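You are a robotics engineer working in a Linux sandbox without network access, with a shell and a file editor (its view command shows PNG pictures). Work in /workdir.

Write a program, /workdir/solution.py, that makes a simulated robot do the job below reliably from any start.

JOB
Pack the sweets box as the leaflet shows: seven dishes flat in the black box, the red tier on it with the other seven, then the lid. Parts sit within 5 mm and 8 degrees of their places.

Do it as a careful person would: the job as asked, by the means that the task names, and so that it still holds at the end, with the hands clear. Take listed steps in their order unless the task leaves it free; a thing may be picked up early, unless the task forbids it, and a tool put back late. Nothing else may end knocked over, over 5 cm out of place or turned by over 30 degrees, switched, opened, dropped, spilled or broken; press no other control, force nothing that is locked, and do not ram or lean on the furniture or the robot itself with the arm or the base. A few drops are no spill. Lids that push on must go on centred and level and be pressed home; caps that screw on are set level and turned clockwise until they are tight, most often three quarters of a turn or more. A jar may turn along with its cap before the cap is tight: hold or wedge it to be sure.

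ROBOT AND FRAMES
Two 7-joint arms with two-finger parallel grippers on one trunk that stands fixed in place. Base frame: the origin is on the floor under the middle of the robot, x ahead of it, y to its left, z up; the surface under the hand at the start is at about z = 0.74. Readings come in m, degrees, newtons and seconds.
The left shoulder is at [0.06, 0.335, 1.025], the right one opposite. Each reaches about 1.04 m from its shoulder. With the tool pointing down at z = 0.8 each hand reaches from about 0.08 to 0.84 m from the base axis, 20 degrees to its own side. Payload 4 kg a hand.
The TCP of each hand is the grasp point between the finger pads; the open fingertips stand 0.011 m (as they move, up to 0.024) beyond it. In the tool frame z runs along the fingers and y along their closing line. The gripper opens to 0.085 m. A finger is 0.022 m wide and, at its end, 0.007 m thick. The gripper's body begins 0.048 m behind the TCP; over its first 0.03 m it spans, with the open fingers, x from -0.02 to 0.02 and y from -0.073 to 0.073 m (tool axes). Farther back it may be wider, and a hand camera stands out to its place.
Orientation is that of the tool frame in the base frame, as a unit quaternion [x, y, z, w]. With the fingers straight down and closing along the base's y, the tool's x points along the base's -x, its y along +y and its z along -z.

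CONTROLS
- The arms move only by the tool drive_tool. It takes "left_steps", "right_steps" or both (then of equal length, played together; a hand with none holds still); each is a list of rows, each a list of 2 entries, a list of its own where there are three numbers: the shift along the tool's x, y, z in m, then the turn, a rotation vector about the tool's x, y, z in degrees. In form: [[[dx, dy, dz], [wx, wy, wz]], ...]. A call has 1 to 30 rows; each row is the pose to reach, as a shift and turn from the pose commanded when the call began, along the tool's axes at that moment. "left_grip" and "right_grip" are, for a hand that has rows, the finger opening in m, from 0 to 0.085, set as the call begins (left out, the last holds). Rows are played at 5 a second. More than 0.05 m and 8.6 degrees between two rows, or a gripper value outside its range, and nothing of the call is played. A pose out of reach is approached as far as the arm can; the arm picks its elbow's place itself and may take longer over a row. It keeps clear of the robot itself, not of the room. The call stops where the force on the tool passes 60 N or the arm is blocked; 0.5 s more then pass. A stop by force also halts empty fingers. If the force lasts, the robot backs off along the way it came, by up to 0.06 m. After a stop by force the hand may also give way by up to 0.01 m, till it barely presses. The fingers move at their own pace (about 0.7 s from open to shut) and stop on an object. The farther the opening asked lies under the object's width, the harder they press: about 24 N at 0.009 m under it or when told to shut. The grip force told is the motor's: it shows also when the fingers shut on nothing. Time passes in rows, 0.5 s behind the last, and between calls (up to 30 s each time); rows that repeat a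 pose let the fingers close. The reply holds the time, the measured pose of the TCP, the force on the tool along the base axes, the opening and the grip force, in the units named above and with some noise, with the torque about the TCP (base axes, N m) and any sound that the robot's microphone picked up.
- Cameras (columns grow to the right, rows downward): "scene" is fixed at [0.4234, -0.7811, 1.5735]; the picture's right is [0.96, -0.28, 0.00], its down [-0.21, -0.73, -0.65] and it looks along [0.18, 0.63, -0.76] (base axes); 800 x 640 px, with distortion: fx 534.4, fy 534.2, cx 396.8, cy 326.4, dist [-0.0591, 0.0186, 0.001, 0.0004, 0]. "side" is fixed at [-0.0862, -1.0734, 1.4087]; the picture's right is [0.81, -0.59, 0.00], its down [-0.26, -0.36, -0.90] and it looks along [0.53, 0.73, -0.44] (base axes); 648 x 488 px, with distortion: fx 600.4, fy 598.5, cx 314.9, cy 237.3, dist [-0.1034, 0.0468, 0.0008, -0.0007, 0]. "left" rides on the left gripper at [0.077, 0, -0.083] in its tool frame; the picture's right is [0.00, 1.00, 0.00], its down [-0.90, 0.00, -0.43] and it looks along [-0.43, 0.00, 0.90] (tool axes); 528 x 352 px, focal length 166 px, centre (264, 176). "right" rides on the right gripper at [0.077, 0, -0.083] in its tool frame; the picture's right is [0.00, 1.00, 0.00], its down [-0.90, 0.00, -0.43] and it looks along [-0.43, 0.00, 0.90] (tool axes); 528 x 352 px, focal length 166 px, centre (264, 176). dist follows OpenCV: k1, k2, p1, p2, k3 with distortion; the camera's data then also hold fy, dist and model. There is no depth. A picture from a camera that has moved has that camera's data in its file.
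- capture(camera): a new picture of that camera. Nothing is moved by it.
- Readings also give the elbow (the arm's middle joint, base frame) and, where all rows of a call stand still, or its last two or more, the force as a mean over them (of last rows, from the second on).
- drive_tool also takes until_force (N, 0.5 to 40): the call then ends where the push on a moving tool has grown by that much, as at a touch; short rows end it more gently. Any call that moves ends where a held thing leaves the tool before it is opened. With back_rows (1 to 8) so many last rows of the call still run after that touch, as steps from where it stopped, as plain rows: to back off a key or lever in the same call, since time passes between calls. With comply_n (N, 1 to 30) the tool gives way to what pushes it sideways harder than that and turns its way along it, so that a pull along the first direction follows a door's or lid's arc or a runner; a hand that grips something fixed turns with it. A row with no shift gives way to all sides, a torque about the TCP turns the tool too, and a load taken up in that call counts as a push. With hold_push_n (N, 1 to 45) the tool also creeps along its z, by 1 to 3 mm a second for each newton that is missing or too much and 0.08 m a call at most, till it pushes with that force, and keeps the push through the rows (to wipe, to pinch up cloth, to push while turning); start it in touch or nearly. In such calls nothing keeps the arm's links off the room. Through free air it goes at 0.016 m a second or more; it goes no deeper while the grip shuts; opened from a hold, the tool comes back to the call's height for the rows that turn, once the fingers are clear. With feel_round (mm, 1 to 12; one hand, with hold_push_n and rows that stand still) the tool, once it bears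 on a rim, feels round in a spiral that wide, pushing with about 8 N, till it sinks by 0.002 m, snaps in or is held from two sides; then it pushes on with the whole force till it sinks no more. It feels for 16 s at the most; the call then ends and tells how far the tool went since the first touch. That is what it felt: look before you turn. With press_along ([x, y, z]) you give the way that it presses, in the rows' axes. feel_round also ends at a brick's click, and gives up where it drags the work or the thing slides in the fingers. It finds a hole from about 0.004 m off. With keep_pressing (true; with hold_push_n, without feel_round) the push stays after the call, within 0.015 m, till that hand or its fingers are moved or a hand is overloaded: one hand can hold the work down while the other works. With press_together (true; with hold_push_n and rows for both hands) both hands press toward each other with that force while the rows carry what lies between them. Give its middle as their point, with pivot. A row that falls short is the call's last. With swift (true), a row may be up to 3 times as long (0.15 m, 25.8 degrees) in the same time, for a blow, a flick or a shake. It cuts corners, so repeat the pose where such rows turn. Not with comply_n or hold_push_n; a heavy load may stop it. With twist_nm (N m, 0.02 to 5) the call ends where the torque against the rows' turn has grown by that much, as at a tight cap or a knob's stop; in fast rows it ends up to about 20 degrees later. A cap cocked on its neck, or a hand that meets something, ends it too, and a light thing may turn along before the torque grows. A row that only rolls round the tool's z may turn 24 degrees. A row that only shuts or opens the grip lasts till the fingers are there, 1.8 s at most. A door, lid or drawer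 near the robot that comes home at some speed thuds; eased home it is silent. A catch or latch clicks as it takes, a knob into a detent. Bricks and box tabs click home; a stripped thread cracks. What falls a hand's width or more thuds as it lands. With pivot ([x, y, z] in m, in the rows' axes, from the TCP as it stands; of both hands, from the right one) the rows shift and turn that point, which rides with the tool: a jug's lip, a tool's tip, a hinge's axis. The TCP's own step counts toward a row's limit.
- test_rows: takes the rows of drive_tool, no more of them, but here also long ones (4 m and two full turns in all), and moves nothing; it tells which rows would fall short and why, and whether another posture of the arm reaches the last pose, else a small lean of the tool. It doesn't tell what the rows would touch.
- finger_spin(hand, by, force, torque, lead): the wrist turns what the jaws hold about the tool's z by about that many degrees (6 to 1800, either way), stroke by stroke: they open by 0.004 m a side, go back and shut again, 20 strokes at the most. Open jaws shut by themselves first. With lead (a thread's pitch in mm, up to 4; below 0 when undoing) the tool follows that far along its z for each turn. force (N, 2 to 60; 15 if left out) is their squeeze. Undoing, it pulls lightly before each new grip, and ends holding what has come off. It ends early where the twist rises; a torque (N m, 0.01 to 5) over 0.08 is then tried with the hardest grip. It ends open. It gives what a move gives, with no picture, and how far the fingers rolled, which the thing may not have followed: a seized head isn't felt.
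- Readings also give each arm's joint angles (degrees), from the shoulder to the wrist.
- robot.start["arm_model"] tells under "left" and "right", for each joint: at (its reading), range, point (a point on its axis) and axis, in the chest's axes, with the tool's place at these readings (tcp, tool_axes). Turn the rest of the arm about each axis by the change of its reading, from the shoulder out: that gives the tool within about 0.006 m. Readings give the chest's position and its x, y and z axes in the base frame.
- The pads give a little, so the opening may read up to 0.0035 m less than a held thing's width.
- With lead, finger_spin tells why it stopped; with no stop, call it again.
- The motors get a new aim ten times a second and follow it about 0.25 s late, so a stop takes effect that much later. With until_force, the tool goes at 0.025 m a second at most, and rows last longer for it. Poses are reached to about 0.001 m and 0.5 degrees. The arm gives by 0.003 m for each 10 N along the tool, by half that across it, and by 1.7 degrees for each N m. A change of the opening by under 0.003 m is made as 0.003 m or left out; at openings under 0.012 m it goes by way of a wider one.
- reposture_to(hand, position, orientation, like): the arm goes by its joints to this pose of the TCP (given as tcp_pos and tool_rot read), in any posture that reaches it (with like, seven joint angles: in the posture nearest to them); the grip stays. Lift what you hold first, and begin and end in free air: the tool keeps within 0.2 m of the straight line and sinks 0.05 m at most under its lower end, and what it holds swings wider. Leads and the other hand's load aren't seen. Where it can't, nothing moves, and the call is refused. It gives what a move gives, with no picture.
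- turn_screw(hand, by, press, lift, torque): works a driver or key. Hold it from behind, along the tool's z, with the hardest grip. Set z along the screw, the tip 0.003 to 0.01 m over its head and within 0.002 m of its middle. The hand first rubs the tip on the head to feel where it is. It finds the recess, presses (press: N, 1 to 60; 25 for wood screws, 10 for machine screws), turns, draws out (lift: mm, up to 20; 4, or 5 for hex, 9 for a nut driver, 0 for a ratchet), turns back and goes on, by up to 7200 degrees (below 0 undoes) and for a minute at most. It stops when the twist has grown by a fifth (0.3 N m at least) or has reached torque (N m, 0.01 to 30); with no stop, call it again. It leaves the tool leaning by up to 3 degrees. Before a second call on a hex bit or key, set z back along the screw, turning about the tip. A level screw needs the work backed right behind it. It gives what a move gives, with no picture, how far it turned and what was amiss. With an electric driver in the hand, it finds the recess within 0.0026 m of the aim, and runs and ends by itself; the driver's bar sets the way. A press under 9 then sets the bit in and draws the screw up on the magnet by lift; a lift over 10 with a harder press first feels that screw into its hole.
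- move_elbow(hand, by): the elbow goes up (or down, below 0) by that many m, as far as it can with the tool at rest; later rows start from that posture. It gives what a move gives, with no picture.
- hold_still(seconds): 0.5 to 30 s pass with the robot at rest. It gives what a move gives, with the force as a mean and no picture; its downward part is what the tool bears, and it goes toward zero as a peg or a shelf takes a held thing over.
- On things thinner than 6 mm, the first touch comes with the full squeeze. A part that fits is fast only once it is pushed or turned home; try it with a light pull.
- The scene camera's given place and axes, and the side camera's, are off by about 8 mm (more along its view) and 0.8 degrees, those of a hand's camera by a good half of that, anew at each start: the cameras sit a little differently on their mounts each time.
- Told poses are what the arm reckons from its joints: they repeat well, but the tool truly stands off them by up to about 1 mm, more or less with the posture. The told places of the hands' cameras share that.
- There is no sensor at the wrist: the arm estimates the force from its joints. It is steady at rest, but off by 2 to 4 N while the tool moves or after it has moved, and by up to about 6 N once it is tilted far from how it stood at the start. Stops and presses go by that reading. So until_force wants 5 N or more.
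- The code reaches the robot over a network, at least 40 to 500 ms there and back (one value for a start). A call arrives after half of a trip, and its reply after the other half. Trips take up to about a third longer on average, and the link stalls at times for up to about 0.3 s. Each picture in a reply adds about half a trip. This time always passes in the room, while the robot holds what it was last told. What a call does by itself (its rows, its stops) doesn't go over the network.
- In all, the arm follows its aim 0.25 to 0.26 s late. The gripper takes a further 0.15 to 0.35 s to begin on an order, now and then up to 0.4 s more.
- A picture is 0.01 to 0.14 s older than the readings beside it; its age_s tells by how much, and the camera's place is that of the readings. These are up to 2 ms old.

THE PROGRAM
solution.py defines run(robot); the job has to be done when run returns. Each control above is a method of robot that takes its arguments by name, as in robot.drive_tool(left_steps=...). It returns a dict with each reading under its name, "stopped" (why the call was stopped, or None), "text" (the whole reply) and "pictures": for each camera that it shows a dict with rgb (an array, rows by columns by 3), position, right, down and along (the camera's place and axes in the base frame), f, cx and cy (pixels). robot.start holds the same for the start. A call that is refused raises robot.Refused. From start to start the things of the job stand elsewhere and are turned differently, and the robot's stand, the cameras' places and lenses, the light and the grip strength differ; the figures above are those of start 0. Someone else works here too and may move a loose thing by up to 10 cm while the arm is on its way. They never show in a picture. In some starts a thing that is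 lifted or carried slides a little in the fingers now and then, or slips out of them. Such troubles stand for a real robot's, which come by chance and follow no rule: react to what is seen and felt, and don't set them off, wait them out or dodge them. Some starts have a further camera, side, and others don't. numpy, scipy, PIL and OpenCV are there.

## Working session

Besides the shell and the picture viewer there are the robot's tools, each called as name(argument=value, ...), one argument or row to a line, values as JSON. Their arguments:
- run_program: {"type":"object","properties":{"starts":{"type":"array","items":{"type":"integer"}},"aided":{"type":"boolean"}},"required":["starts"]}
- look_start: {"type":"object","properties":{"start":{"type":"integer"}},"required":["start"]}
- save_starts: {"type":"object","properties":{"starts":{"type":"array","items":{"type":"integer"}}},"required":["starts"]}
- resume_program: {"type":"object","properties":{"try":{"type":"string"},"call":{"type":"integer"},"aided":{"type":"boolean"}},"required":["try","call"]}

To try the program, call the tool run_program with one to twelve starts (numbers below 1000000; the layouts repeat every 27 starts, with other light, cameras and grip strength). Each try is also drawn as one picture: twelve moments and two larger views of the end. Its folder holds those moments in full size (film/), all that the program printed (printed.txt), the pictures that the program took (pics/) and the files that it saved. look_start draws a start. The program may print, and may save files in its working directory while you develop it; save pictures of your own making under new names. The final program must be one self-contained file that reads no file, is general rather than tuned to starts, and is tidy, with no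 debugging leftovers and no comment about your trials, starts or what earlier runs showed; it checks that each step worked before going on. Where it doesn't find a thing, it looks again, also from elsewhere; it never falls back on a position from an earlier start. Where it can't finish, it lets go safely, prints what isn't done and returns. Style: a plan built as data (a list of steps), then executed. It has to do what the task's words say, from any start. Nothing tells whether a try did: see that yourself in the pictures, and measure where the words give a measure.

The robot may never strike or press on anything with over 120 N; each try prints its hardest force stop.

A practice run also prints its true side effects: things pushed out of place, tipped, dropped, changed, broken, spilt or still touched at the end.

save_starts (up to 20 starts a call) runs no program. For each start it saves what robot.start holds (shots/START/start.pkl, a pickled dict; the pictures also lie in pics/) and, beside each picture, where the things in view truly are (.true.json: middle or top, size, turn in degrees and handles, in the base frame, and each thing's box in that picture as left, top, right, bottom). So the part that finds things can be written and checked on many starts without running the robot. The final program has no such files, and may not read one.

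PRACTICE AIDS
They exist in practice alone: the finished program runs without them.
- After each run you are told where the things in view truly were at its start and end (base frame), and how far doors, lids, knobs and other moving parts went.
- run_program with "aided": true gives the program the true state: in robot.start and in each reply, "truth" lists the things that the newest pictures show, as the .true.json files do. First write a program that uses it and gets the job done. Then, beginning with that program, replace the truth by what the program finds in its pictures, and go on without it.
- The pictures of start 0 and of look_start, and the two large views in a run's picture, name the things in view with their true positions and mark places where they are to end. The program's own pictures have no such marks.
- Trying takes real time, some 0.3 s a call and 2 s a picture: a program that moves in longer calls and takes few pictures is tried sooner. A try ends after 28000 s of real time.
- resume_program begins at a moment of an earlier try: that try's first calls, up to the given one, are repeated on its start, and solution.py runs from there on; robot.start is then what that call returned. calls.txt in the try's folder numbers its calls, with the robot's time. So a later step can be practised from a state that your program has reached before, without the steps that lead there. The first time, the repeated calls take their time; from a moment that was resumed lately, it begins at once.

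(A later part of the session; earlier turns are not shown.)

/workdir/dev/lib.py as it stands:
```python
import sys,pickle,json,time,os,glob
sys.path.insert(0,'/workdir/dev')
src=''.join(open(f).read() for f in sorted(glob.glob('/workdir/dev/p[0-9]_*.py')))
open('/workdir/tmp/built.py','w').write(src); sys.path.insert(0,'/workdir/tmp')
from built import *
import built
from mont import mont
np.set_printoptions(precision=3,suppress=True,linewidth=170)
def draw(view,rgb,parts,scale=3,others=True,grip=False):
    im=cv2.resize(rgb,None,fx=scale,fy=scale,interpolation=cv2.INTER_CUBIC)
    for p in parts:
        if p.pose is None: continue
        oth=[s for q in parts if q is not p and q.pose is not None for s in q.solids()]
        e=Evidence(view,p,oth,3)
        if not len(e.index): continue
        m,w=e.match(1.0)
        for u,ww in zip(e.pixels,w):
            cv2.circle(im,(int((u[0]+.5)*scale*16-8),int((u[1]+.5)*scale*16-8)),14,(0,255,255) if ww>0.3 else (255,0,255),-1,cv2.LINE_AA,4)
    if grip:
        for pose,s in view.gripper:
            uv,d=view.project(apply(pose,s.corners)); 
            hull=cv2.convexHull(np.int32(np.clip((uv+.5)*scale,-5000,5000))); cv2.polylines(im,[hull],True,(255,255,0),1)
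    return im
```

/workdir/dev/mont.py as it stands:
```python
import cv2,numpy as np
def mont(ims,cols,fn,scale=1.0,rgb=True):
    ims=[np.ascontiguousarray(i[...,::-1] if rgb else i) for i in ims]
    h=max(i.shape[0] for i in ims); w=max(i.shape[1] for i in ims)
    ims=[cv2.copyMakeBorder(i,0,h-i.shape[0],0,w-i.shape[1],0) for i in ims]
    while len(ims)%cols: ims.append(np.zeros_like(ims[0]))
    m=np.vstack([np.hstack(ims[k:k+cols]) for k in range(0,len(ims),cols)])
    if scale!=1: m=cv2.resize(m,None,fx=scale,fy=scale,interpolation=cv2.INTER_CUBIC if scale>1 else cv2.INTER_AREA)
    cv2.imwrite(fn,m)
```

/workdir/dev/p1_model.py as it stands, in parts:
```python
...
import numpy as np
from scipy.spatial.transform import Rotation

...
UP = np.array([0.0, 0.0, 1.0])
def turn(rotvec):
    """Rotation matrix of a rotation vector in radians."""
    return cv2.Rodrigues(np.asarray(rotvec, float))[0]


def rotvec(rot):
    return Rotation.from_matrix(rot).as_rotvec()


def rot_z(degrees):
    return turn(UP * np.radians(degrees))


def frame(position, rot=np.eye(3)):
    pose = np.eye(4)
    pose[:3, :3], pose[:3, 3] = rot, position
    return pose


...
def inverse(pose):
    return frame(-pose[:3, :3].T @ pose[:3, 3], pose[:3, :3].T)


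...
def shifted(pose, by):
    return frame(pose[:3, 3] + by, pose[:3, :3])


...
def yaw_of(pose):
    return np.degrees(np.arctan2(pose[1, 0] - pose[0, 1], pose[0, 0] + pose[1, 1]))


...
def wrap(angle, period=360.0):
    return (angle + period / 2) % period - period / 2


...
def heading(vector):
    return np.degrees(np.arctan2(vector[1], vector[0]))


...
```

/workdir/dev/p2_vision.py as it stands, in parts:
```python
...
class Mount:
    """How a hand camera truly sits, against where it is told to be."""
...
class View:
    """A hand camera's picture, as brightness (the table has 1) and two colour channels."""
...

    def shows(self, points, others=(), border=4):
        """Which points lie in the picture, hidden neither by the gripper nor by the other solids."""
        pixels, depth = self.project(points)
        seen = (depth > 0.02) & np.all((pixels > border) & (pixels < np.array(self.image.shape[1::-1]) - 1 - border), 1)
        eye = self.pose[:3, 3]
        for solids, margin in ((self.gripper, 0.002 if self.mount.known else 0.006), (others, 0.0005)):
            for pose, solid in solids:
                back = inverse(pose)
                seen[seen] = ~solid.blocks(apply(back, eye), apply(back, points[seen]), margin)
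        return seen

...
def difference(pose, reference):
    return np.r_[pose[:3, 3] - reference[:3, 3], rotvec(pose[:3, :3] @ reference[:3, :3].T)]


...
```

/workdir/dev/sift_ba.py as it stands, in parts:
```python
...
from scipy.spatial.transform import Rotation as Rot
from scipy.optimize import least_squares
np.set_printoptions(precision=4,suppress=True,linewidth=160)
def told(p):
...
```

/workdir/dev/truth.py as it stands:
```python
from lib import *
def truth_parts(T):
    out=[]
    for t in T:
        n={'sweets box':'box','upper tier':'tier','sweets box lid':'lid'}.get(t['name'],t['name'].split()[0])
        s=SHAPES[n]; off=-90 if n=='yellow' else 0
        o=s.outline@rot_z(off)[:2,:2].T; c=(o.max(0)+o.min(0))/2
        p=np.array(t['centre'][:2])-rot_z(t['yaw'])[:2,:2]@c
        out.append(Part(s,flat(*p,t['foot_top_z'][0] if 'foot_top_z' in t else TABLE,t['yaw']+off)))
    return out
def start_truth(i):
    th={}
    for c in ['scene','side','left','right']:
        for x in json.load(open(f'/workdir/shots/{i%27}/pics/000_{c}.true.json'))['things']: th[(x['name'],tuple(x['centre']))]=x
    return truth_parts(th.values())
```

View /workdir/tmp/m1.png

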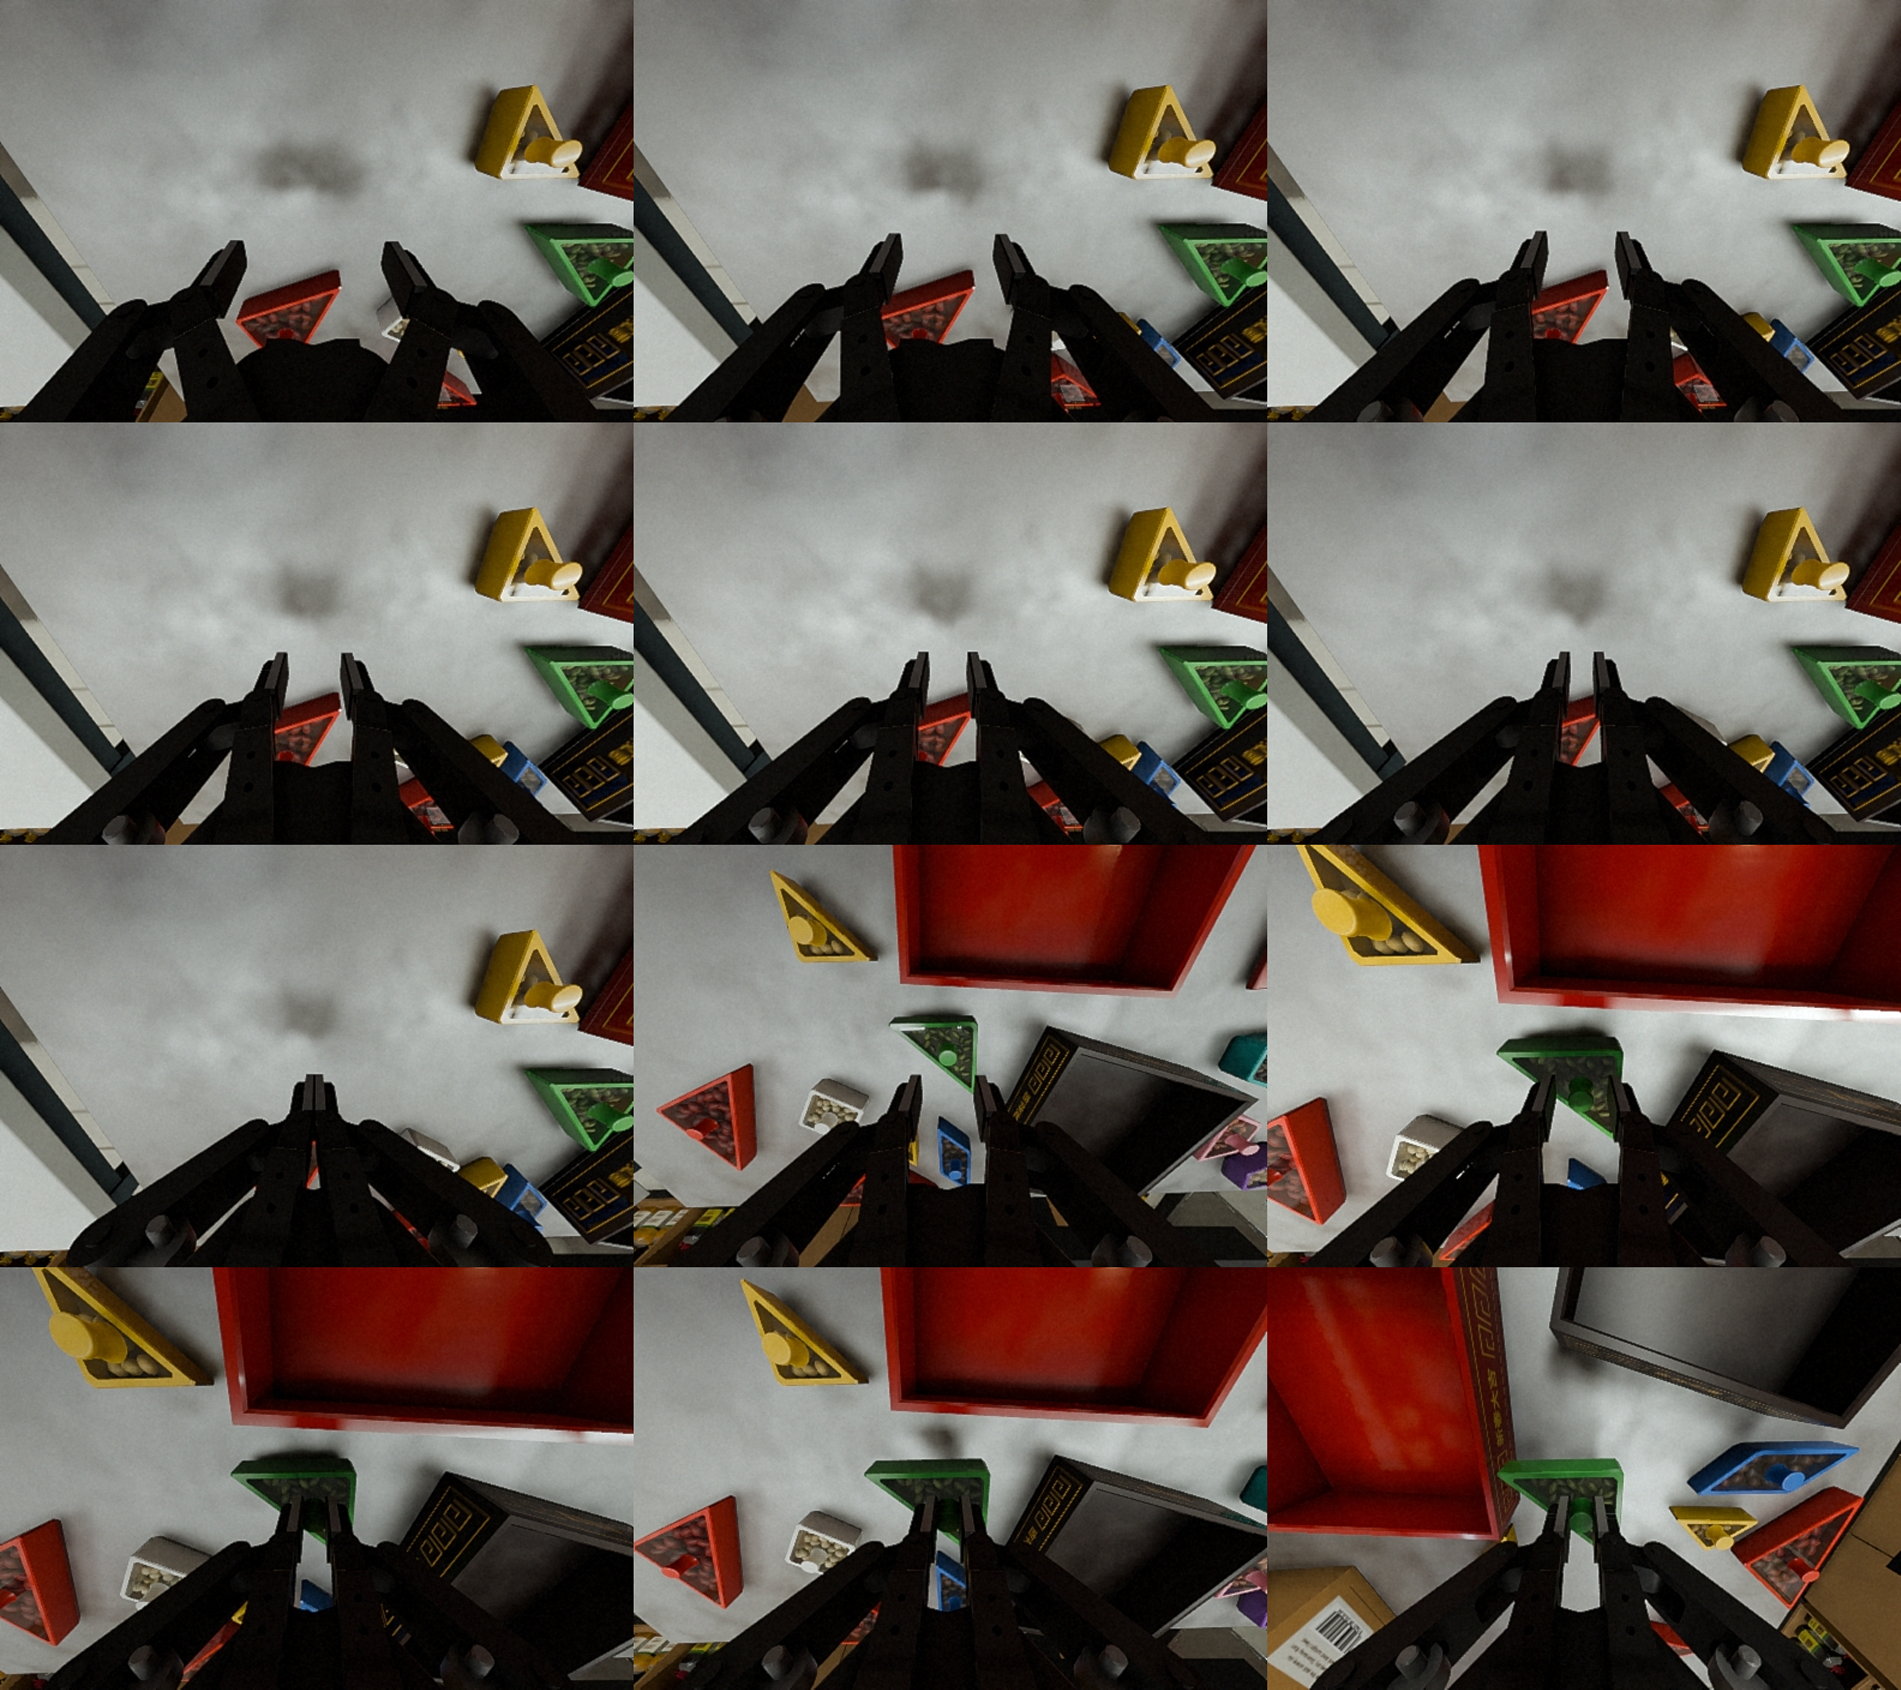

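```bash
cd /workdir; df -h . | tail -1; cat > dev/p3_arm.py <<'E'


# ---------------------------------------------------------------- the arms

FLIP = frame([0, 0, 0], np.diag([1.0, -1, -1]))
LONGEST_REACH, WIDEST_ROLL = 0.722, 142


class Trouble(Exception):
    """Something did not go as planned; the step looks again and starts over."""


def aimed(position, yaw, tilt):
    """A tool pose: the camera's side has this heading, and the fingers lean that way by the tilt."""
    return frame(position, rot_z(yaw) @ turn([0, -np.radians(tilt), 0])) @ FLIP


def glide(start, goal, spin, shares):
    """Poses between two upright ones, turning about the vertical by the amount nearest to the spin."""
    leans = [rotvec(pose[:3, :3] @ rot_z(-yaw_of(pose))) for pose in (start, goal)]
    spin += wrap(yaw_of(goal) - yaw_of(start) - spin)
    return [frame(start[:3, 3] + share * (goal - start)[:3, 3],
                  turn(leans[0] + share * (leans[1] - leans[0])) @ rot_z(yaw_of(start) + share * spin))
            for share in shares]


class Arm:
    """One arm with its gripper and camera."""

    def __init__(self, robot, name):
        self.robot, self.name, self.mount = robot, name, Mount()
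        model = robot.start["arm_model"][name]
        joints = np.array(model["point"])[[1, 3, 5]]
        self.shoulder = robot.start["chest position"] + joints[0] @ np.array(robot.start["chest axes"])
        self.upper, self.fore, self.hand = np.linalg.norm(np.diff([*joints, model["tcp"]], axis=0), axis=1)
        self.side = np.sign(self.shoulder[1])
        self.roll_sign = -np.sign(np.dot(model["axis"][6], model["tool_axes"][2]))
        self.read(robot.start)

    def read(self, reply):
        rot = Rotation.from_quat(reply[f"{self.name}_tool_rot"]).as_matrix()
        self.pose = frame(reply[f"{self.name}_tcp_pos"], rot)
        self.width = reply[f"{self.name}_width"]
        self.joints = reply[f"{self.name}_joint angles"]
        return reply["stopped"]

    def look(self):
        picture = self.robot.capture(camera=self.name)["pictures"][self.name]
        view = View(picture, self.mount, self.width)
        self.pose = view.tool
        return view

    def wrist(self, tools):
        """The wrist's place from the shoulder, the arm's heading, and the hand's roll against that heading."""
        wrist = tools[..., :3, 3] - self.hand * tools[..., :3, 2] - self.shoulder
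        bearing = np.degrees(np.arctan2(wrist[..., 1], wrist[..., 0]))
        return wrist, bearing, wrap(yaw_of(tools @ FLIP) - bearing)

    def strain(self, tools):
        """How awkward each tool pose is for this arm with its elbow up; infinite where it is out of reach."""
        wrist, bearing, roll = self.wrist(tools)
        length, level = np.linalg.norm(wrist, axis=-1), np.linalg.norm(wrist[..., :2], axis=-1)
        droop = np.arccos(np.clip((length ** 2 + self.fore ** 2 - self.upper ** 2) / (2 * length * self.fore), -1, 1))
        pitch = np.arctan2(wrist[..., 2], level) - droop
        along = np.sum(wrist[..., :2] * tools[..., :2, 2], -1) / level
        bend = np.degrees(np.arccos(np.clip(np.cos(pitch) * along + np.sin(pitch) * tools[..., 2, 2], -1, 1)))
        able = ((length < LONGEST_REACH) & (level > 0.27) & (np.abs(roll) < WIDEST_ROLL) & (bend > 25) & (bend < 107)
                & (self.side * bearing > -62))
        strain = (np.maximum(length - 0.66, 0) / 0.045) ** 2 + (roll / 130) ** 4 + (np.maximum(45 - bend, 0) / 15) ** 2
        return np.where(able, strain, np.inf)

    def station(self, x, y, z, roll, tilt):
        """A tool pose on this arm's own side, its heading counted from the arm's."""
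        position = np.array([x, self.side * y, z])
        return aimed(position, heading(position - self.shoulder) + self.side * roll, tilt)

    def play(self, poses, **options):
        """Drive through the poses; returns why the arm stopped, if it did."""
        start = self.pose
        for first in range(0, len(poses), 30):
            steps = [inverse(start) @ pose for pose in poses[first:first + 30]]
            rows = [[step[:3, 3].tolist(), np.degrees(rotvec(step[:3, :3])).tolist()] for step in steps]
            stopped = self.read(self.robot.drive_tool(**{f"{self.name}_steps": rows}, **options))
            if stopped:
                return stopped
            start = start @ steps[-1]
        return None

    def route(self, goal, grasp, pace, shares=None):
        """Tool poses to the goal that keep a thing held with this grasp level and the wrist within its range."""
        _, bearing, roll = self.wrist(np.array([self.pose, goal]))
        told = self.roll_sign * self.joints[6]
        spin = bearing[1] + roll[1] - bearing[0] - (told + wrap(roll[0] - told))
        if shares is None:
            lean = np.degrees(np.linalg.norm(goal[:3, 2] - self.pose[:3, 2]))
            rows = max(np.linalg.norm((goal - self.pose)[:3, 3]) / pace, np.hypot(spin, lean) / 7.5)
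            shares = np.linspace(0, 1, int(1.3 * rows) + 3)[1:]
            shares -= 0.3 * np.sin(2 * np.pi * shares) / (2 * np.pi)
        back = inverse(grasp)
        return [pose @ grasp for pose in glide(self.pose @ back, goal @ back, spin, shares)]

    def go(self, goal, grasp=FLIP, pace=0.042, opening=None):
        """Move through free air."""
        options = {} if opening is None else {f"{self.name}_grip": opening}
        stopped = self.play([*self.route(goal, grasp, pace), goal], **options)
        if stopped or np.linalg.norm((goal - self.pose)[:3, 3]) > 0.008:
            raise Trouble(f"the {self.name} arm did not arrive: {stopped or 'it fell short'}")

    def rise(self, z, pace=0.03):
        if self.pose[2, 3] < z - 0.002:
            self.go(shifted(self.pose, UP * (z - self.pose[2, 3])), pace=pace)

    def creep(self, goal, force):
        """Move slowly in a straight line until the push grows by the force; returns whether it did."""
        rows = int(np.linalg.norm((goal - self.pose)[:3, 3]) / 0.004) + 1
        return bool(self.play(self.route(goal, FLIP, None, np.linspace(0, 1, rows + 1)[1:]), until_force=force))

    def grip(self, opening):
        self.play([self.pose], **{f"{self.name}_grip": opening})
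E
python3 - <<'E'
import re
p='/workdir/dev/p1_model.py'; s=open(p).read()
s=s.replace("np.arctan2(pose[1, 0] - pose[0, 1], pose[0, 0] + pose[1, 1])","np.arctan2(pose[..., 1, 0] - pose[..., 0, 1], pose[..., 0, 0] + pose[..., 1, 1])")
s=s.replace("from scipy.spatial.transform import Rotation","from scipy.optimize import least_squares\nfrom scipy.spatial.transform import Rotation")
open(p,'w').write(s)
p='/workdir/dev/p2_vision.py'; s=open(p).read()
s=s.replace('''    def shows(self,''','''    def hit(self, pixel, z):
        """The point at this height that a pixel shows."""
        pose = self.pose
        ray = pose[:3, :3] @ np.r_[(pixel - self.centre) / self.focal, 1]
        return pose[:3, 3] + ray * (z - pose[2, 3]) / ray[2]

    def shows(self,''')
open(p,'w').write(s)
E
cat > dev/debug.py <<'E'

# ---- development only: record every call
import pickle, time, traceback
class Recorder:
    def __init__(s, robot):
        s._r=robot; s.start=robot.start; s.Refused=robot.Refused; s.log=[('start',{},s._pack(robot.start))]
    def _pack(s, r):
        r=dict(r); r['pictures']={k:{**v,'rgb':cv2.imencode('.png',v['rgb'])[1]} for k,v in (r.get('pictures') or {}).items() if k in('left','right')}
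        return r
    def __getattr__(s, name):
        def call(**kw):
            try: r=getattr(s._r,name)(**kw)
            except s.Refused as e:
                s.log.append((name,kw,{'refused':str(e)})); raise
            s.log.append((name,kw,s._pack(r))); return r
        return call
_run=run
def run(robot):
    rec=Recorder(robot); t=time.process_time()
    try: _run(rec)
    except Exception: print(traceback.format_exc())
    finally:
        print('cpu',round(time.process_time()-t),'calls',len(rec.log),'pictures',sum(l[0]=='capture' for l in rec.log))
        pickle.dump(rec.log,open('log.pkl','wb'))
E
cat > dev/mk.sh <<'E'
#!/bin/sh
# mk.sh [extra files]: development build
cd /workdir; cat dev/p[0-9]_*.py "$@" dev/debug.py > solution.py; python3 -c "import ast;ast.parse(open('solution.py').read())"; wc -l solution.py
E
chmod +x dev/mk.sh
cat > dev/x_survey.py <<'E'

SURVEY = [(0.55, 0.36, 0.95, -90, 0), (0.50, 0.05, 0.95, -45, 0), (0.68, 0.02, 0.95, 20, 25), (0.70, 0.38, 0.95, 0, 20),
          (0.50, 0.30, 0.93, 15, 10), (0.58, 0.47, 0.95, 80, 0), (0.55, 0.10, 0.92, 120, 0)]
def run(robot):
    arms=[Arm(robot,h) for h in ('left','right')]
    park=lambda a:a.go(a.station(0.32,0.52,1.05,0,0))
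    park(arms[1])
    for a in arms:
        for s in SURVEY:
            g=a.station(*s); a.go(g,opening=0.028); e=difference(a.pose,g); a.look()
            print(a.name,s,np.round(e[:3]*1000,1),np.round(np.degrees(e[3:]),2),a.joints,round(float(a.strain(g)),2))
        park(a); print(a.joints)
E
dev/mk.sh dev/x_survey.py
```

```text
/dev/vda        252G  1.7G   80G   3% /
774 solution.py
```

run_program(
  starts=[10,13,3],
)

```text
start 10: the program ran to its end; ended at 76 s after 31 calls; force stops 0; side effects: none; picture: runs/009_start10/film.png
truly, at the start (base frame, m): sweets box middle [0.51, -0.225, 0.769], turned -20.0 degrees; upper tier middle [0.817, -0.169, 0.772], turned -98.0 degrees; sweets box lid middle [0.755, -0.401, 0.759], turned 173.0 degrees; red red date dish middle [0.568, 0.099, 0.762], turned -14.0 degrees; red red date dish middle [0.702, 0.273, 0.762], turned 153.0 degrees; green pumpkin seed dish middle [0.666, -0.1, 0.762], turned -17.0 degrees; blue dried plum dish middle [0.463, -0.023, 0.762], turned -138.0 degrees; white lotus seed dish middle [0.712, 0.066, 0.762], turned -11.0 degrees; yellow candied ginger dish middle [0.855, 0.029, 0.762], turned 106.0 degrees; yellow candied ginger dish middle [0.827, 0.179, 0.762], turned -101.0 degrees; teal melon seed dish middle [0.343, -0.651, 0.762], turned -30.0 degrees; teal melon seed dish middle [0.512, -0.474, 0.762], turned -11.0 degrees; purple longan dish middle [0.625, -0.689, 0.762], turned 156.0 degrees; purple longan dish middle [0.465, -0.596, 0.762], turned 59.0 degrees; pink peanut dish middle [0.585, -0.56, 0.762], turned -69.0 degrees; pink peanut dish middle [0.483, -0.371, 0.762], turned -16.0 degrees
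truly, at the end (base frame, m): sweets box middle [0.51, -0.225, 0.769], turned -20.0 degrees; upper tier middle [0.817, -0.169, 0.772], turned -98.0 degrees; sweets box lid middle [0.755, -0.401, 0.759], turned 173.0 degrees; red red date dish middle [0.568, 0.099, 0.762], turned -14.0 degrees; red red date dish middle [0.702, 0.273, 0.762], turned 153.0 degrees; green pumpkin seed dish middle [0.666, -0.1, 0.762], turned -17.0 degrees; blue dried plum dish middle [0.463, -0.023, 0.762], turned -138.0 degrees; white lotus seed dish middle [0.712, 0.066, 0.762], turned -11.0 degrees; yellow candied ginger dish middle [0.855, 0.029, 0.762], turned 106.0 degrees; yellow candied ginger dish middle [0.827, 0.179, 0.762], turned -101.0 degrees; teal melon seed dish middle [0.343, -0.651, 0.762], turned -30.0 degrees; teal melon seed dish middle [0.512, -0.474, 0.762], turned -11.0 degrees; purple longan dish middle [0.625, -0.689, 0.762], turned 156.0 degrees; purple longan dish middle [0.465, -0.596, 0.762], turned 59.0 degrees; pink peanut dish middle [0.585, -0.56, 0.762], turned -69.0 degrees; pink peanut dish middle [0.483, -0.371, 0.762], turned -16.0 degrees
left (0.55, 0.36, 0.95, -90, 0) [-0.8 -0.1  0.2] [ 0.    0.   -0.14] [-8.3, 29.5, -7.2, 85.5, 3.9, 65.2, 87.6] 0.23
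left (0.5, 0.05, 0.95, -45, 0) [ 2.  -0.9  0.7] [-0.16 -0.02  0.12] [28.0, 33.7, -7.3, 78.1, 4.3, 68.4, 42.2] 0.01
left (0.68, 0.02, 0.95, 20, 25) [ 0.2 -0.4 -0.7] [0.24 0.11 0.12] [38.7, 41.7, 15.0, 69.4, -0.6, 46.8, -22.2] 0.0
left (0.7, 0.38, 0.95, 0, 20) [ 0.   1.1 -0.3] [-0.13 -0.17  0.04] [0.9, 35.9, 10.2, 77.8, -9.6, 46.8, 7.6] 0.0
left (0.5, 0.3, 0.93, 15, 10) [0.8 0.  1.6] [ 0.12  0.22 -0.14] [16.5, 19.1, 14.0, 107.5, -3.0, 44.5, -11.8] 0.01
left (0.58, 0.47, 0.95, 80, 0) [-0.5  0.5 -0.6] [0.   0.   0.06] [3.8, 37.9, 34.8, 75.9, -21.5, 72.7, -63.0] 0.14
left (0.55, 0.1, 0.92, 120, 0) [1.3 0.1 0.3] [ 0.01 -0.16  0.16] [43.5, 39.9, 33.7, 77.9, -22.4, 68.8, -102.5] 0.73
[4.6, 2.3, 43.0, 103.7, -1.5, 74.9, 3.1]
right (0.55, 0.36, 0.95, -90, 0) [-0.4  0.8 -1.8] [-0.15  0.49  0.2 ] [6.9, 30.0, 16.4, 85.7, -8.7, 66.1, 98.4] 0.23
right (0.5, 0.05, 0.95, -45, 0) [-0.8 -0.9 -0.4] [-0.34 -0.13  0.01] [41.1, 33.2, 14.5, 79.5, -8.1, 68.4, 52.3] 0.01
right (0.68, 0.02, 0.95, 20, 25) [-0.7 -1.  -0.1] [ 0.46  0.05 -0.1 ] [47.8, 43.6, 34.2, 70.8, -20.5, 47.7, -8.9] 0.0
right (0.7, 0.38, 0.95, 0, 20) [ 0.  -0.1  1.2] [-0.09  0.06 -0.04] [12.8, 38.0, 31.1, 78.0, -26.6, 50.4, 19.3] 0.0
right (0.5, 0.3, 0.93, 15, 10) [-1.3  0.2  0.1] [ 0.09 -0.03  0.2 ] [34.7, 21.2, 38.6, 109.0, -16.3, 45.2, 1.1] 0.01
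right (0.58, 0.47, 0.95, 80, 0) [-1.1 -0.2  0. ] [ 0.09  0.24 -0.14] [13.4, 43.5, 56.0, 76.1, -35.6, 78.7, -52.9] 0.14
right (0.55, 0.1, 0.92, 120, 0) [ 0.4  1.2 -0.7] [-0.16  0.17 -0.18] [54.3, 46.6, 57.1, 78.2, -38.8, 75.8, -90.7] 0.73
[26.3, 2.6, 66.6, 104.7, -2.6, 74.2, 5.3]
cpu 1 calls 32 pictures 14

start 13: the program ran to its end; ended at 78 s after 33 calls; force stops 0; side effects: none; picture: runs/009_start13/film.png
truly, at the start (base frame, m): sweets box middle [0.531, 0.065, 0.769], turned -84.0 degrees; upper tier middle [0.747, 0.209, 0.772], turned -174.0 degrees; sweets box lid middle [0.811, -0.026, 0.759], turned -79.0 degrees; red red date dish middle [0.443, 0.499, 0.762], turned -7.0 degrees; red red date dish middle [0.404, 0.308, 0.762], turned 97.0 degrees; green pumpkin seed dish middle [0.744, 0.404, 0.762], turned -86.0 degrees; blue dried plum dish middle [0.49, 0.208, 0.762], turned 12.0 degrees; white lotus seed dish middle [0.629, 0.366, 0.762], turned 13.0 degrees; yellow candied ginger dish middle [0.506, 0.315, 0.762], turned 0.0 degrees; yellow candied ginger dish middle [0.661, 0.542, 0.762], turned -71.0 degrees; teal melon seed dish middle [0.73, -0.344, 0.762], turned -171.0 degrees; teal melon seed dish middle [0.822, -0.214, 0.762], turned -162.0 degrees; purple longan dish middle [0.907, -0.205, 0.762], turned -175.0 degrees; purple longan dish middle [0.497, -0.149, 0.762], turned 3.0 degrees; pink peanut dish middle [0.609, -0.436, 0.762], turned -8.0 degrees; pink peanut dish middle [0.656, -0.099, 0.762], turned -39.0 degrees
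truly, at the end (base frame, m): sweets box middle [0.531, 0.065, 0.769], turned -84.0 degrees; upper tier middle [0.747, 0.209, 0.772], turned -174.0 degrees; sweets box lid middle [0.811, -0.026, 0.759], turned -79.0 degrees; red red date dish middle [0.443, 0.499, 0.762], turned -7.0 degrees; red red date dish middle [0.404, 0.308, 0.762], turned 97.0 degrees; green pumpkin seed dish middle [0.744, 0.404, 0.762], turned -86.0 degrees; blue dried plum dish middle [0.49, 0.208, 0.762], turned 12.0 degrees; white lotus seed dish middle [0.629, 0.366, 0.762], turned 13.0 degrees; yellow candied ginger dish middle [0.506, 0.315, 0.762], turned 0.0 degrees; yellow candied ginger dish middle [0.661, 0.542, 0.762], turned -71.0 degrees; teal melon seed dish middle [0.73, -0.344, 0.762], turned -171.0 degrees; teal melon seed dish middle [0.822, -0.214, 0.762], turned -162.0 degrees; purple longan dish middle [0.907, -0.205, 0.762], turned -175.0 degrees; purple longan dish middle [0.497, -0.149, 0.762], turned 3.0 degrees; pink peanut dish middle [0.609, -0.436, 0.762], turned -8.0 degrees; pink peanut dish middle [0.656, -0.099, 0.762], turned -39.0 degrees
left (0.55, 0.36, 0.95, -90, 0) [0.  0.4 0.2] [0.08 0.08 0.09] [-16.6, 31.1, -20.7, 85.0, 11.6, 66.1, 80.8] 0.23
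left (0.5, 0.05, 0.95, -45, 0) [-0.6 -0.9  0. ] [-0.16 -0.02 -0.03] [20.7, 34.8, -20.2, 78.4, 12.2, 68.8, 36.1] 0.01
left (0.68, 0.02, 0.95, 20, 25) [-0.2 -1.3  1.3] [ 0.11 -0.01 -0.37] [32.9, 41.2, 3.8, 69.3, 9.8, 47.0, -28.4] 0.0
left (0.7, 0.38, 0.95, 0, 20) [-1.2  0.6 -2. ] [-0.49  0.04  0.09] [-5.8, 36.1, -1.4, 77.6, 0.2, 46.4, 0.5] 0.0
left (0.5, 0.3, 0.93, 15, 10) [ 0.5 -0.1 -0.1] [ 0.38 -0.1  -0.13] [7.4, 19.0, 1.8, 107.8, 3.6, 43.5, -18.3] 0.01
left (0.58, 0.47, 0.95, 80, 0) [ 0.   0.6 -0.7] [-0.32 -0.01 -0.12] [-3.0, 36.3, 22.4, 75.4, -14.2, 71.2, -68.4] 0.14
left (0.55, 0.1, 0.92, 120, 0) [ 0.9  0.1 -0.3] [0.16 0.17 0.33] [36.5, 38.3, 20.5, 77.2, -13.5, 67.2, -109.3] 0.73
[-7.1, 2.2, 31.0, 103.9, -1.3, 74.0, 3.0]
right (0.55, 0.36, 0.95, -90, 0) [-0.1  0.6  0.5] [ 0.08 -0.08  0.05] [3.1, 29.1, 10.5, 86.1, -5.7, 65.2, 95.5] 0.23
right (0.5, 0.05, 0.95, -45, 0) [-1.  -0.1 -0.9] [-0.18 -0.14  0.01] [37.5, 33.0, 8.5, 79.4, -4.7, 67.9, 49.4] 0.01
right (0.68, 0.02, 0.95, 20, 25) [ 0.2 -1.1 -0.4] [-0.3   0.22  0.1 ] [45.7, 43.2, 29.7, 69.8, -15.2, 47.9, -12.3] 0.0
right (0.7, 0.38, 0.95, 0, 20) [-1.4 -0.7 -1.3] [ 0.29  0.05 -0.13] [9.8, 37.2, 25.8, 78.3, -22.8, 49.0, 16.5] 0.0
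right (0.5, 0.3, 0.93, 15, 10) [-0.8 -0.5 -1. ] [-0.01 -0.02  0.05] [30.7, 20.5, 33.1, 108.9, -13.1, 44.4, -2.1] 0.01
right (0.58, 0.47, 0.95, 80, 0) [-0.7  0.1  1. ] [-0.25 -0.07 -0.2 ] [11.6, 41.5, 50.7, 76.4, -31.7, 76.4, -55.9] 0.14
right (0.55, 0.1, 0.92, 120, 0) [-0.1  0.8 -0.4] [-0.01 -0.16 -0.16] [51.8, 44.1, 50.7, 78.5, -34.2, 73.0, -93.9] 0.73
[20.9, 2.6, 60.6, 104.4, -2.3, 74.4, 4.3]
cpu 1 calls 34 pictures 14

start 3: the program ran to its end; ended at 19 s after 7 calls; force stops 0; side effects: none; picture: runs/009_start3/film.png
truly, at the start (base frame, m): sweets box middle [0.574, 0.148, 0.769], turned -76.0 degrees; upper tier middle [0.791, 0.324, 0.772], turned -65.0 degrees; sweets box lid middle [0.849, 0.05, 0.759], turned -77.0 degrees; red red date dish middle [0.477, 0.588, 0.762], turned -153.0 degrees; red red date dish middle [0.417, 0.392, 0.762], turned 101.0 degrees; green pumpkin seed dish middle [0.617, 0.338, 0.762], turned 18.0 degrees; blue dried plum dish middle [0.475, 0.267, 0.762], turned 6.0 degrees; white lotus seed dish middle [0.556, 0.438, 0.762], turned -4.0 degrees; yellow candied ginger dish middle [0.525, 0.36, 0.762], turned 10.0 degrees; yellow candied ginger dish middle [0.69, 0.503, 0.762], turned -59.0 degrees; teal melon seed dish middle [0.558, -0.259, 0.762], turned -156.0 degrees; teal melon seed dish middle [0.731, -0.071, 0.762], turned 15.0 degrees; purple longan dish middle [0.778, -0.169, 0.762], turned 84.0 degrees; purple longan dish middle [0.702, -0.342, 0.762], turned 81.0 degrees; pink peanut dish middle [0.576, -0.105, 0.762], turned 86.0 degrees; pink peanut dish middle [0.653, -0.077, 0.762], turned 90.0 degrees
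truly, at the end (base frame, m): sweets box middle [0.574, 0.148, 0.769], turned -76.0 degrees; upper tier middle [0.791, 0.324, 0.772], turned -65.0 degrees; sweets box lid middle [0.849, 0.05, 0.759], turned -77.0 degrees; red red date dish middle [0.477, 0.588, 0.762], turned -153.0 degrees; red red date dish middle [0.417, 0.392, 0.762], turned 101.0 degrees; green pumpkin seed dish middle [0.617, 0.338, 0.762], turned 18.0 degrees; blue dried plum dish middle [0.475, 0.267, 0.762], turned 6.0 degrees; white lotus seed dish middle [0.556, 0.438, 0.762], turned -4.0 degrees; yellow candied ginger dish middle [0.525, 0.36, 0.762], turned 10.0 degrees; yellow candied ginger dish middle [0.69, 0.503, 0.762], turned -59.0 degrees; teal melon seed dish middle [0.558, -0.259, 0.762], turned -156.0 degrees; teal melon seed dish middle [0.731, -0.071, 0.762], turned 15.0 degrees; purple longan dish middle [0.778, -0.169, 0.762], turned 84.0 degrees; purple longan dish middle [0.702, -0.342, 0.762], turned 81.0 degrees; pink peanut dish middle [0.576, -0.105, 0.762], turned 86.0 degrees; pink peanut dish middle [0.653, -0.077, 0.762], turned 90.0 degrees
left (0.55, 0.36, 0.95, -90, 0) [-0.5 -0.4  0.3] [0.08 0.08 0.1 ] [142.3, -38.8, 125.0, 87.0, 32.8, 71.6, 64.1] 0.23
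left (0.5, 0.05, 0.95, -45, 0) [ 0.5 -2.   2.9] [ 0.25 -0.05 -0.26] [175.6, -53.4, 103.1, 79.7, 51.7, 86.0, 8.3] 0.01
Traceback (most recent call last):
  File "solution.py", line 770, in run
    try: _run(rec)
         ~~~~^^^^^
  File "solution.py", line 748, in run
    g=a.station(*s); a.go(g,opening=0.028); e=difference(a.pose,g); a.look()
                     ~~~~^^^^^^^^^^^^^^^^^
  File "solution.py", line 726, in go
    raise Trouble(f"the {self.name} arm did not arrive: {stopped or 'it fell short'}")
<run_path>.Trouble: the left arm did not arrive: it fell short

cpu 0 calls 8 pictures 2
```

```bash
cd /workdir; cat > tmp/q.py <<'E'
import pickle
for i in range(27):
    s=pickle.load(open(f'shots/{i}/start.pkl','rb'))
    print(i,[round(a) for a in s['left_joint angles']],[round(a) for a in s['right_joint angles']],s['left_elbow'][2],s['right_elbow'][2])
E
python3 tmp/q.py
cat > dev/x_survey.py <<'E'

SURVEY = [(0.55, 0.36, 0.95, -90, 0), (0.50, 0.05, 0.95, -45, 0), (0.68, 0.02, 0.95, 20, 25), (0.70, 0.38, 0.95, 0, 20),
          (0.50, 0.30, 0.93, 15, 10), (0.58, 0.47, 0.95, 80, 0), (0.55, 0.10, 0.92, 120, 0)]
def run(robot):
    arms=[Arm(robot,h) for h in ('left','right')]
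    def park(a):
        g=a.station(0.32,0.52,1.05,0,0)
        r=robot.reposture_to(hand=a.name,position=g[:3,3].tolist(),orientation=Rotation.from_matrix(g[:3,:3]).as_quat().tolist(),like=[-35,2,0,104,0,75,0])
        a.read(r); print('park',a.joints,r['clock'],r['stopped'],r['text'][:100].replace('\n',' '))
    park(arms[1]); park(arms[0])
    for a in arms:
        for s in SURVEY:
            g=a.station(*s); a.go(g,opening=0.028); e=difference(a.pose,g); a.look()
        print(a.name,s,np.round(e[:3]*1000,1),np.round(np.degrees(e[3:]),2),a.joints,round(float(a.strain(g)),2))
        park(a)
E
dev/mk.sh dev/x_survey.py
```

```text
0 [1, 16, -32, 82, 9, 84, 147] [-6, 16, -41, 82, 11, 86, 146] 1.43 1.43
1 [7, 12, -20, 86, 4, 82, 154] [0, 33, -38, 77, 20, 77, 142] 1.4359 1.38
2 [-26, 34, -47, 82, 25, 75, 158] [-2, 33, -39, 79, 21, 75, 142] 1.3782 1.38
3 [114, -36, 78, 96, 35, 92, 143] [44, 21, -1, 86, 0, 73, 134] 1.3708 1.4179
4 [-12, 29, -45, 84, 21, 75, 146] [0, 23, -42, 83, 16, 80, 137] 1.3938 1.4141
5 [3, 19, -34, 79, 10, 85, 143] [-10, 18, -47, 82, 13, 86, 143] 1.4239 1.4269
6 [125, -43, 73, 89, 42, 102, 133] [5, 21, -34, 79, 11, 84, 141] 1.338 1.4201
7 [-10, 16, -21, 90, 6, 75, 167] [1, 18, -36, 80, 10, 85, 144] 1.4301 1.4262
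8 [-26, 32, -66, 80, 29, 87, 141] [-2, 32, -39, 76, 20, 79, 143] 1.3861 1.385
9 [8, 19, -29, 80, 9, 83, 144] [-14, 12, -42, 89, 8, 82, 152] 1.424 1.4371
10 [10, 36, -30, 71, 18, 78, 141] [28, 37, 65, 82, -33, 82, -143] 1.367 1.3589
11 [-16, 26, -46, 83, 19, 78, 149] [-26, 31, -64, 83, 27, 83, 143] 1.4041 1.3902
12 [34, 41, -1, 42, 0, 98, 145] [112, -33, 80, 95, 32, 91, 146] 1.3429 1.382
13 [15, 19, 39, 91, -12, 74, -154] [41, 19, -5, 84, 2, 77, 134] 1.4209 1.4229
14 [-22, 32, -63, 79, 28, 85, 141] [2, 22, -38, 84, 14, 78, 138] 1.3842 1.415
15 [-24, 25, -51, 90, 20, 75, 151] [-23, 36, -64, 85, 32, 79, 137] 1.407 1.371
16 [-15, 24, -39, 91, 16, 70, 154] [-23, 19, -61, 88, 17, 83, 141] 1.41 1.424
17 [-34, 23, -77, 87, 23, 88, 136] [-24, 31, -62, 82, 27, 83, 142] 1.414 1.3891
18 [21, 25, -19, 80, 8, 77, 140] [-52, 28, -83, 87, 28, 90, 150] 1.4082 1.401
19 [-25, 25, -52, 88, 20, 76, 151] [-31, 36, -71, 89, 34, 80, 137] 1.408 1.3691
20 [-11, 32, -49, 80, 24, 79, 142] [-18, 29, -51, 84, 23, 77, 145] 1.384 1.394
21 [-20, 28, -48, 91, 22, 71, 148] [-28, 30, -65, 82, 27, 84, 143] 1.399 1.3911
22 [-15, 19, -32, 89, 10, 76, 162] [-14, 32, -51, 84, 25, 76, 142] 1.4242 1.384
23 [-2, 18, -39, 81, 11, 85, 144] [-22, 33, -62, 82, 29, 82, 140] 1.4259 1.3812
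24 [136, -46, 80, 89, 46, 98, 127] [15, 20, -22, 75, 7, 87, 144] 1.3208 1.421
25 [-32, 35, -74, 86, 33, 85, 138] [7, 34, -30, 75, 17, 76, 143] 1.3737 1.377
26 [-30, 28, -65, 82, 26, 86, 146] [-10, 15, -41, 88, 10, 81, 148] 1.398 1.4334
777 solution.py
```

run_program(
  starts=[3],
)

```text
start 3: the program ran to its end; ended at 81 s after 32 calls; force stops 0; side effects: none; picture: runs/010_start3/film.png
truly, at the start (base frame, m): sweets box middle [0.574, 0.148, 0.769], turned -76.0 degrees; upper tier middle [0.791, 0.324, 0.772], turned -65.0 degrees; sweets box lid middle [0.849, 0.05, 0.759], turned -77.0 degrees; red red date dish middle [0.477, 0.588, 0.762], turned -153.0 degrees; red red date dish middle [0.417, 0.392, 0.762], turned 101.0 degrees; green pumpkin seed dish middle [0.617, 0.338, 0.762], turned 18.0 degrees; blue dried plum dish middle [0.475, 0.267, 0.762], turned 6.0 degrees; white lotus seed dish middle [0.556, 0.438, 0.762], turned -4.0 degrees; yellow candied ginger dish middle [0.525, 0.36, 0.762], turned 10.0 degrees; yellow candied ginger dish middle [0.69, 0.503, 0.762], turned -59.0 degrees; teal melon seed dish middle [0.558, -0.259, 0.762], turned -156.0 degrees; teal melon seed dish middle [0.731, -0.071, 0.762], turned 15.0 degrees; purple longan dish middle [0.778, -0.169, 0.762], turned 84.0 degrees; purple longan dish middle [0.702, -0.342, 0.762], turned 81.0 degrees; pink peanut dish middle [0.576, -0.105, 0.762], turned 86.0 degrees; pink peanut dish middle [0.653, -0.077, 0.762], turned 90.0 degrees
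truly, at the end (base frame, m): sweets box middle [0.574, 0.148, 0.769], turned -76.0 degrees; upper tier middle [0.791, 0.324, 0.772], turned -65.0 degrees; sweets box lid middle [0.849, 0.05, 0.759], turned -77.0 degrees; red red date dish middle [0.477, 0.588, 0.762], turned -153.0 degrees; red red date dish middle [0.417, 0.392, 0.762], turned 101.0 degrees; green pumpkin seed dish middle [0.617, 0.338, 0.762], turned 18.0 degrees; blue dried plum dish middle [0.475, 0.267, 0.762], turned 6.0 degrees; white lotus seed dish middle [0.556, 0.438, 0.762], turned -4.0 degrees; yellow candied ginger dish middle [0.525, 0.36, 0.762], turned 10.0 degrees; yellow candied ginger dish middle [0.69, 0.503, 0.762], turned -59.0 degrees; teal melon seed dish middle [0.558, -0.259, 0.762], turned -156.0 degrees; teal melon seed dish middle [0.731, -0.071, 0.762], turned 15.0 degrees; purple longan dish middle [0.778, -0.169, 0.762], turned 84.0 degrees; purple longan dish middle [0.702, -0.342, 0.762], turned 81.0 degrees; pink peanut dish middle [0.576, -0.105, 0.762], turned 86.0 degrees; pink peanut dish middle [0.653, -0.077, 0.762], turned 90.0 degrees
park [-30.9, 2.4, 5.8, 103.4, -0.3, 74.1, 0.9] 7.5 None clock: 7.5 left_tcp_pos: [0.4148, 0.3525, 1.0754] left_tool_rot: [-0.002, 1.0, -0.001, 0.0] left_con
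park [-34.0, 2.7, 2.3, 103.2, 0.1, 74.2, -0.7] 15.5 None clock: 15.5 left_tcp_pos: [0.3204, 0.5201, 1.0496] left_tool_rot: [0.948, 0.317, -0.001, -0.002] lef
left (0.55, 0.1, 0.92, 120, 0) [-0.1  1.4  4.6] [-0.07 -0.25 -0.06] [33.9, 37.1, 15.8, 77.6, -10.3, 66.5, -111.8] 0.73
park [-27.2, 2.3, 9.7, 103.6, -0.4, 73.9, -0.2] 48.4 None clock: 48.4 left_tcp_pos: [0.3198, 0.5202, 1.0498] left_tool_rot: [0.948, 0.319, 0.002, 0.0] left_co
right (0.55, 0.1, 0.92, 120, 0) [-0.9  0.5  0.4] [ 0.08  0.08 -0.13] [36.6, 37.9, 20.6, 77.7, -13.8, 66.9, -109.1] 0.73
park [-30.5, 2.4, 6.3, 103.5, -0.4, 74.1, 0.6] 81.0 None clock: 81.0 left_tcp_pos: [0.3198, 0.5199, 1.05] left_tool_rot: [0.948, 0.319, 0.002, 0.0] left_cont
cpu 1 calls 33 pictures 14
```

```bash
cd /workdir; cat >> dev/lib.py <<'E'
def load(run):
    L=pickle.load(open(glob.glob(f'/workdir/runs/{run}*/log.pkl')[0],'rb'))
    for l in L:
        for p in (l[2].get('pictures') or {}).values(): p['rgb']=cv2.imdecode(p['rgb'],1)
    return L
def told(r,h): return frame(r[h+'_tcp_pos'],Rotation.from_quat(r[h+'_tool_rot']).as_matrix())
def mmdeg(d): return np.r_[d[:3]*1000,np.degrees(d[3:])]
E
cat > tmp/q.py <<'E'
import sys; sys.path.insert(0,'dev')
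from truth import *
np.set_printoptions(precision=2)
L=load(sys.argv[1]); C={h:told(L[0][2],h) for h in('left','right')}
for n,kw,r in L[1:]:
    if n=='reposture_to': h=kw['hand']; C[h]=frame(kw['position'],Rotation.from_quat(kw['orientation']).as_matrix()); P=told(r,h)
    elif n=='drive_tool':
        h='left' if 'left_steps' in kw else 'right'; s=kw[h+'_steps'][-1]; C[h]=C[h]@frame(s[0],turn(np.radians(s[1]))); P=told(r,h)
    else: h=kw['camera']; P=View(r['pictures'][h],Mount(),0.03).tool
    print(n[:5],h,mmdeg(difference(P,C[h])),r.get('clock'),len(kw.get(h+'_steps',[])))
E
python3 tmp/q.py 010_start3
```

```text
repos right [-0.1   0.1   0.1  -0.04 -0.11  0.12] 7.5 0
repos left [ 0.4   0.1  -0.4   0.18  0.18  0.01] 15.5 0
drive left [0.31 0.05 0.17 0.1  0.1  0.11] 20.9 24
captu left [ 0.33  1.81 -2.85  0.03  0.03 -0.02] None 0
drive left [ 0.02  0.23 -0.49  0.1   0.11 -0.12] 24.0 12
captu left [-0.27  1.87 -3.24  0.06  0.09 -0.14] None 0
drive left [-0.05 -0.17 -0.26  0.32 -0.04 -0.07] 28.0 16
captu left [-0.6  -0.14 -3.42  0.28 -0.14 -0.3 ] None 0
drive left [-0.34  0.67  0.07 -0.13 -0.1  -0.05] 31.5 14
captu left [-0.68  0.4  -3.13 -0.11 -0.11 -0.14] None 0
drive left [ 0.06 -0.15  0.03 -0.04 -0.25 -0.17] 34.0 9
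captu left [-0.93 -0.21 -3.17 -0.06 -0.2  -0.27] None 0
drive left [ 0.41  0.33 -0.36  0.25  0.14  0.06] 38.2 17
captu left [ 0.22 -1.55 -3.28  0.24  0.06 -0.06] None 0
drive left [-0.31  0.   -0.16  0.16 -0.19 -0.12] 41.7 14
captu left [-0.27 -1.96 -2.99  0.12 -0.21 -0.2 ] None 0
repos left [-0.2   0.2  -0.2   0.07 -0.22  0.23] 48.4 0
drive right [-0.15  0.23 -0.26 -0.12 -0.19 -0.27] 53.8 24
captu right [-0.37  0.56 -0.11 -0.08 -0.2  -0.43] None 0
drive right [-0.62  0.34 -0.14  0.18  0.01 -0.07] 56.9 12
captu right [-0.49  1.04 -0.23  0.17 -0.07 -0.17] None 0
drive right [-0.09  0.58  0.08  0.21 -0.19  0.14] 60.9 16
captu right [ 0.35  0.43  0.25  0.13 -0.22 -0.01] None 0
drive right [ 0.09 -0.27 -0.22  0.13 -0.27  0.19] 64.4 14
captu right [ 0.63  0.11  0.07  0.08 -0.31  0.1 ] None 0
drive right [-0.09  0.5   0.2  -0.25 -0.19  0.05] 66.9 9
captu right [ 0.35  0.19  0.47 -0.17 -0.19 -0.13] None 0
drive right [ 0.19 -0.04 -0.35 -0.   -0.03  0.2 ] 71.0 17
captu right [ 0.35 -0.26 -0.49 -0.04 -0.09 -0.  ] None 0
drive right [-0.5   0.22 -0.39  0.04 -0.02 -0.13] 74.6 14
captu right [-0.44 -0.23 -0.16  0.07 -0.   -0.25] None 0
repos right [-0.3   0.6  -0.3   0.11 -0.04 -0.24] 81.0 0
```

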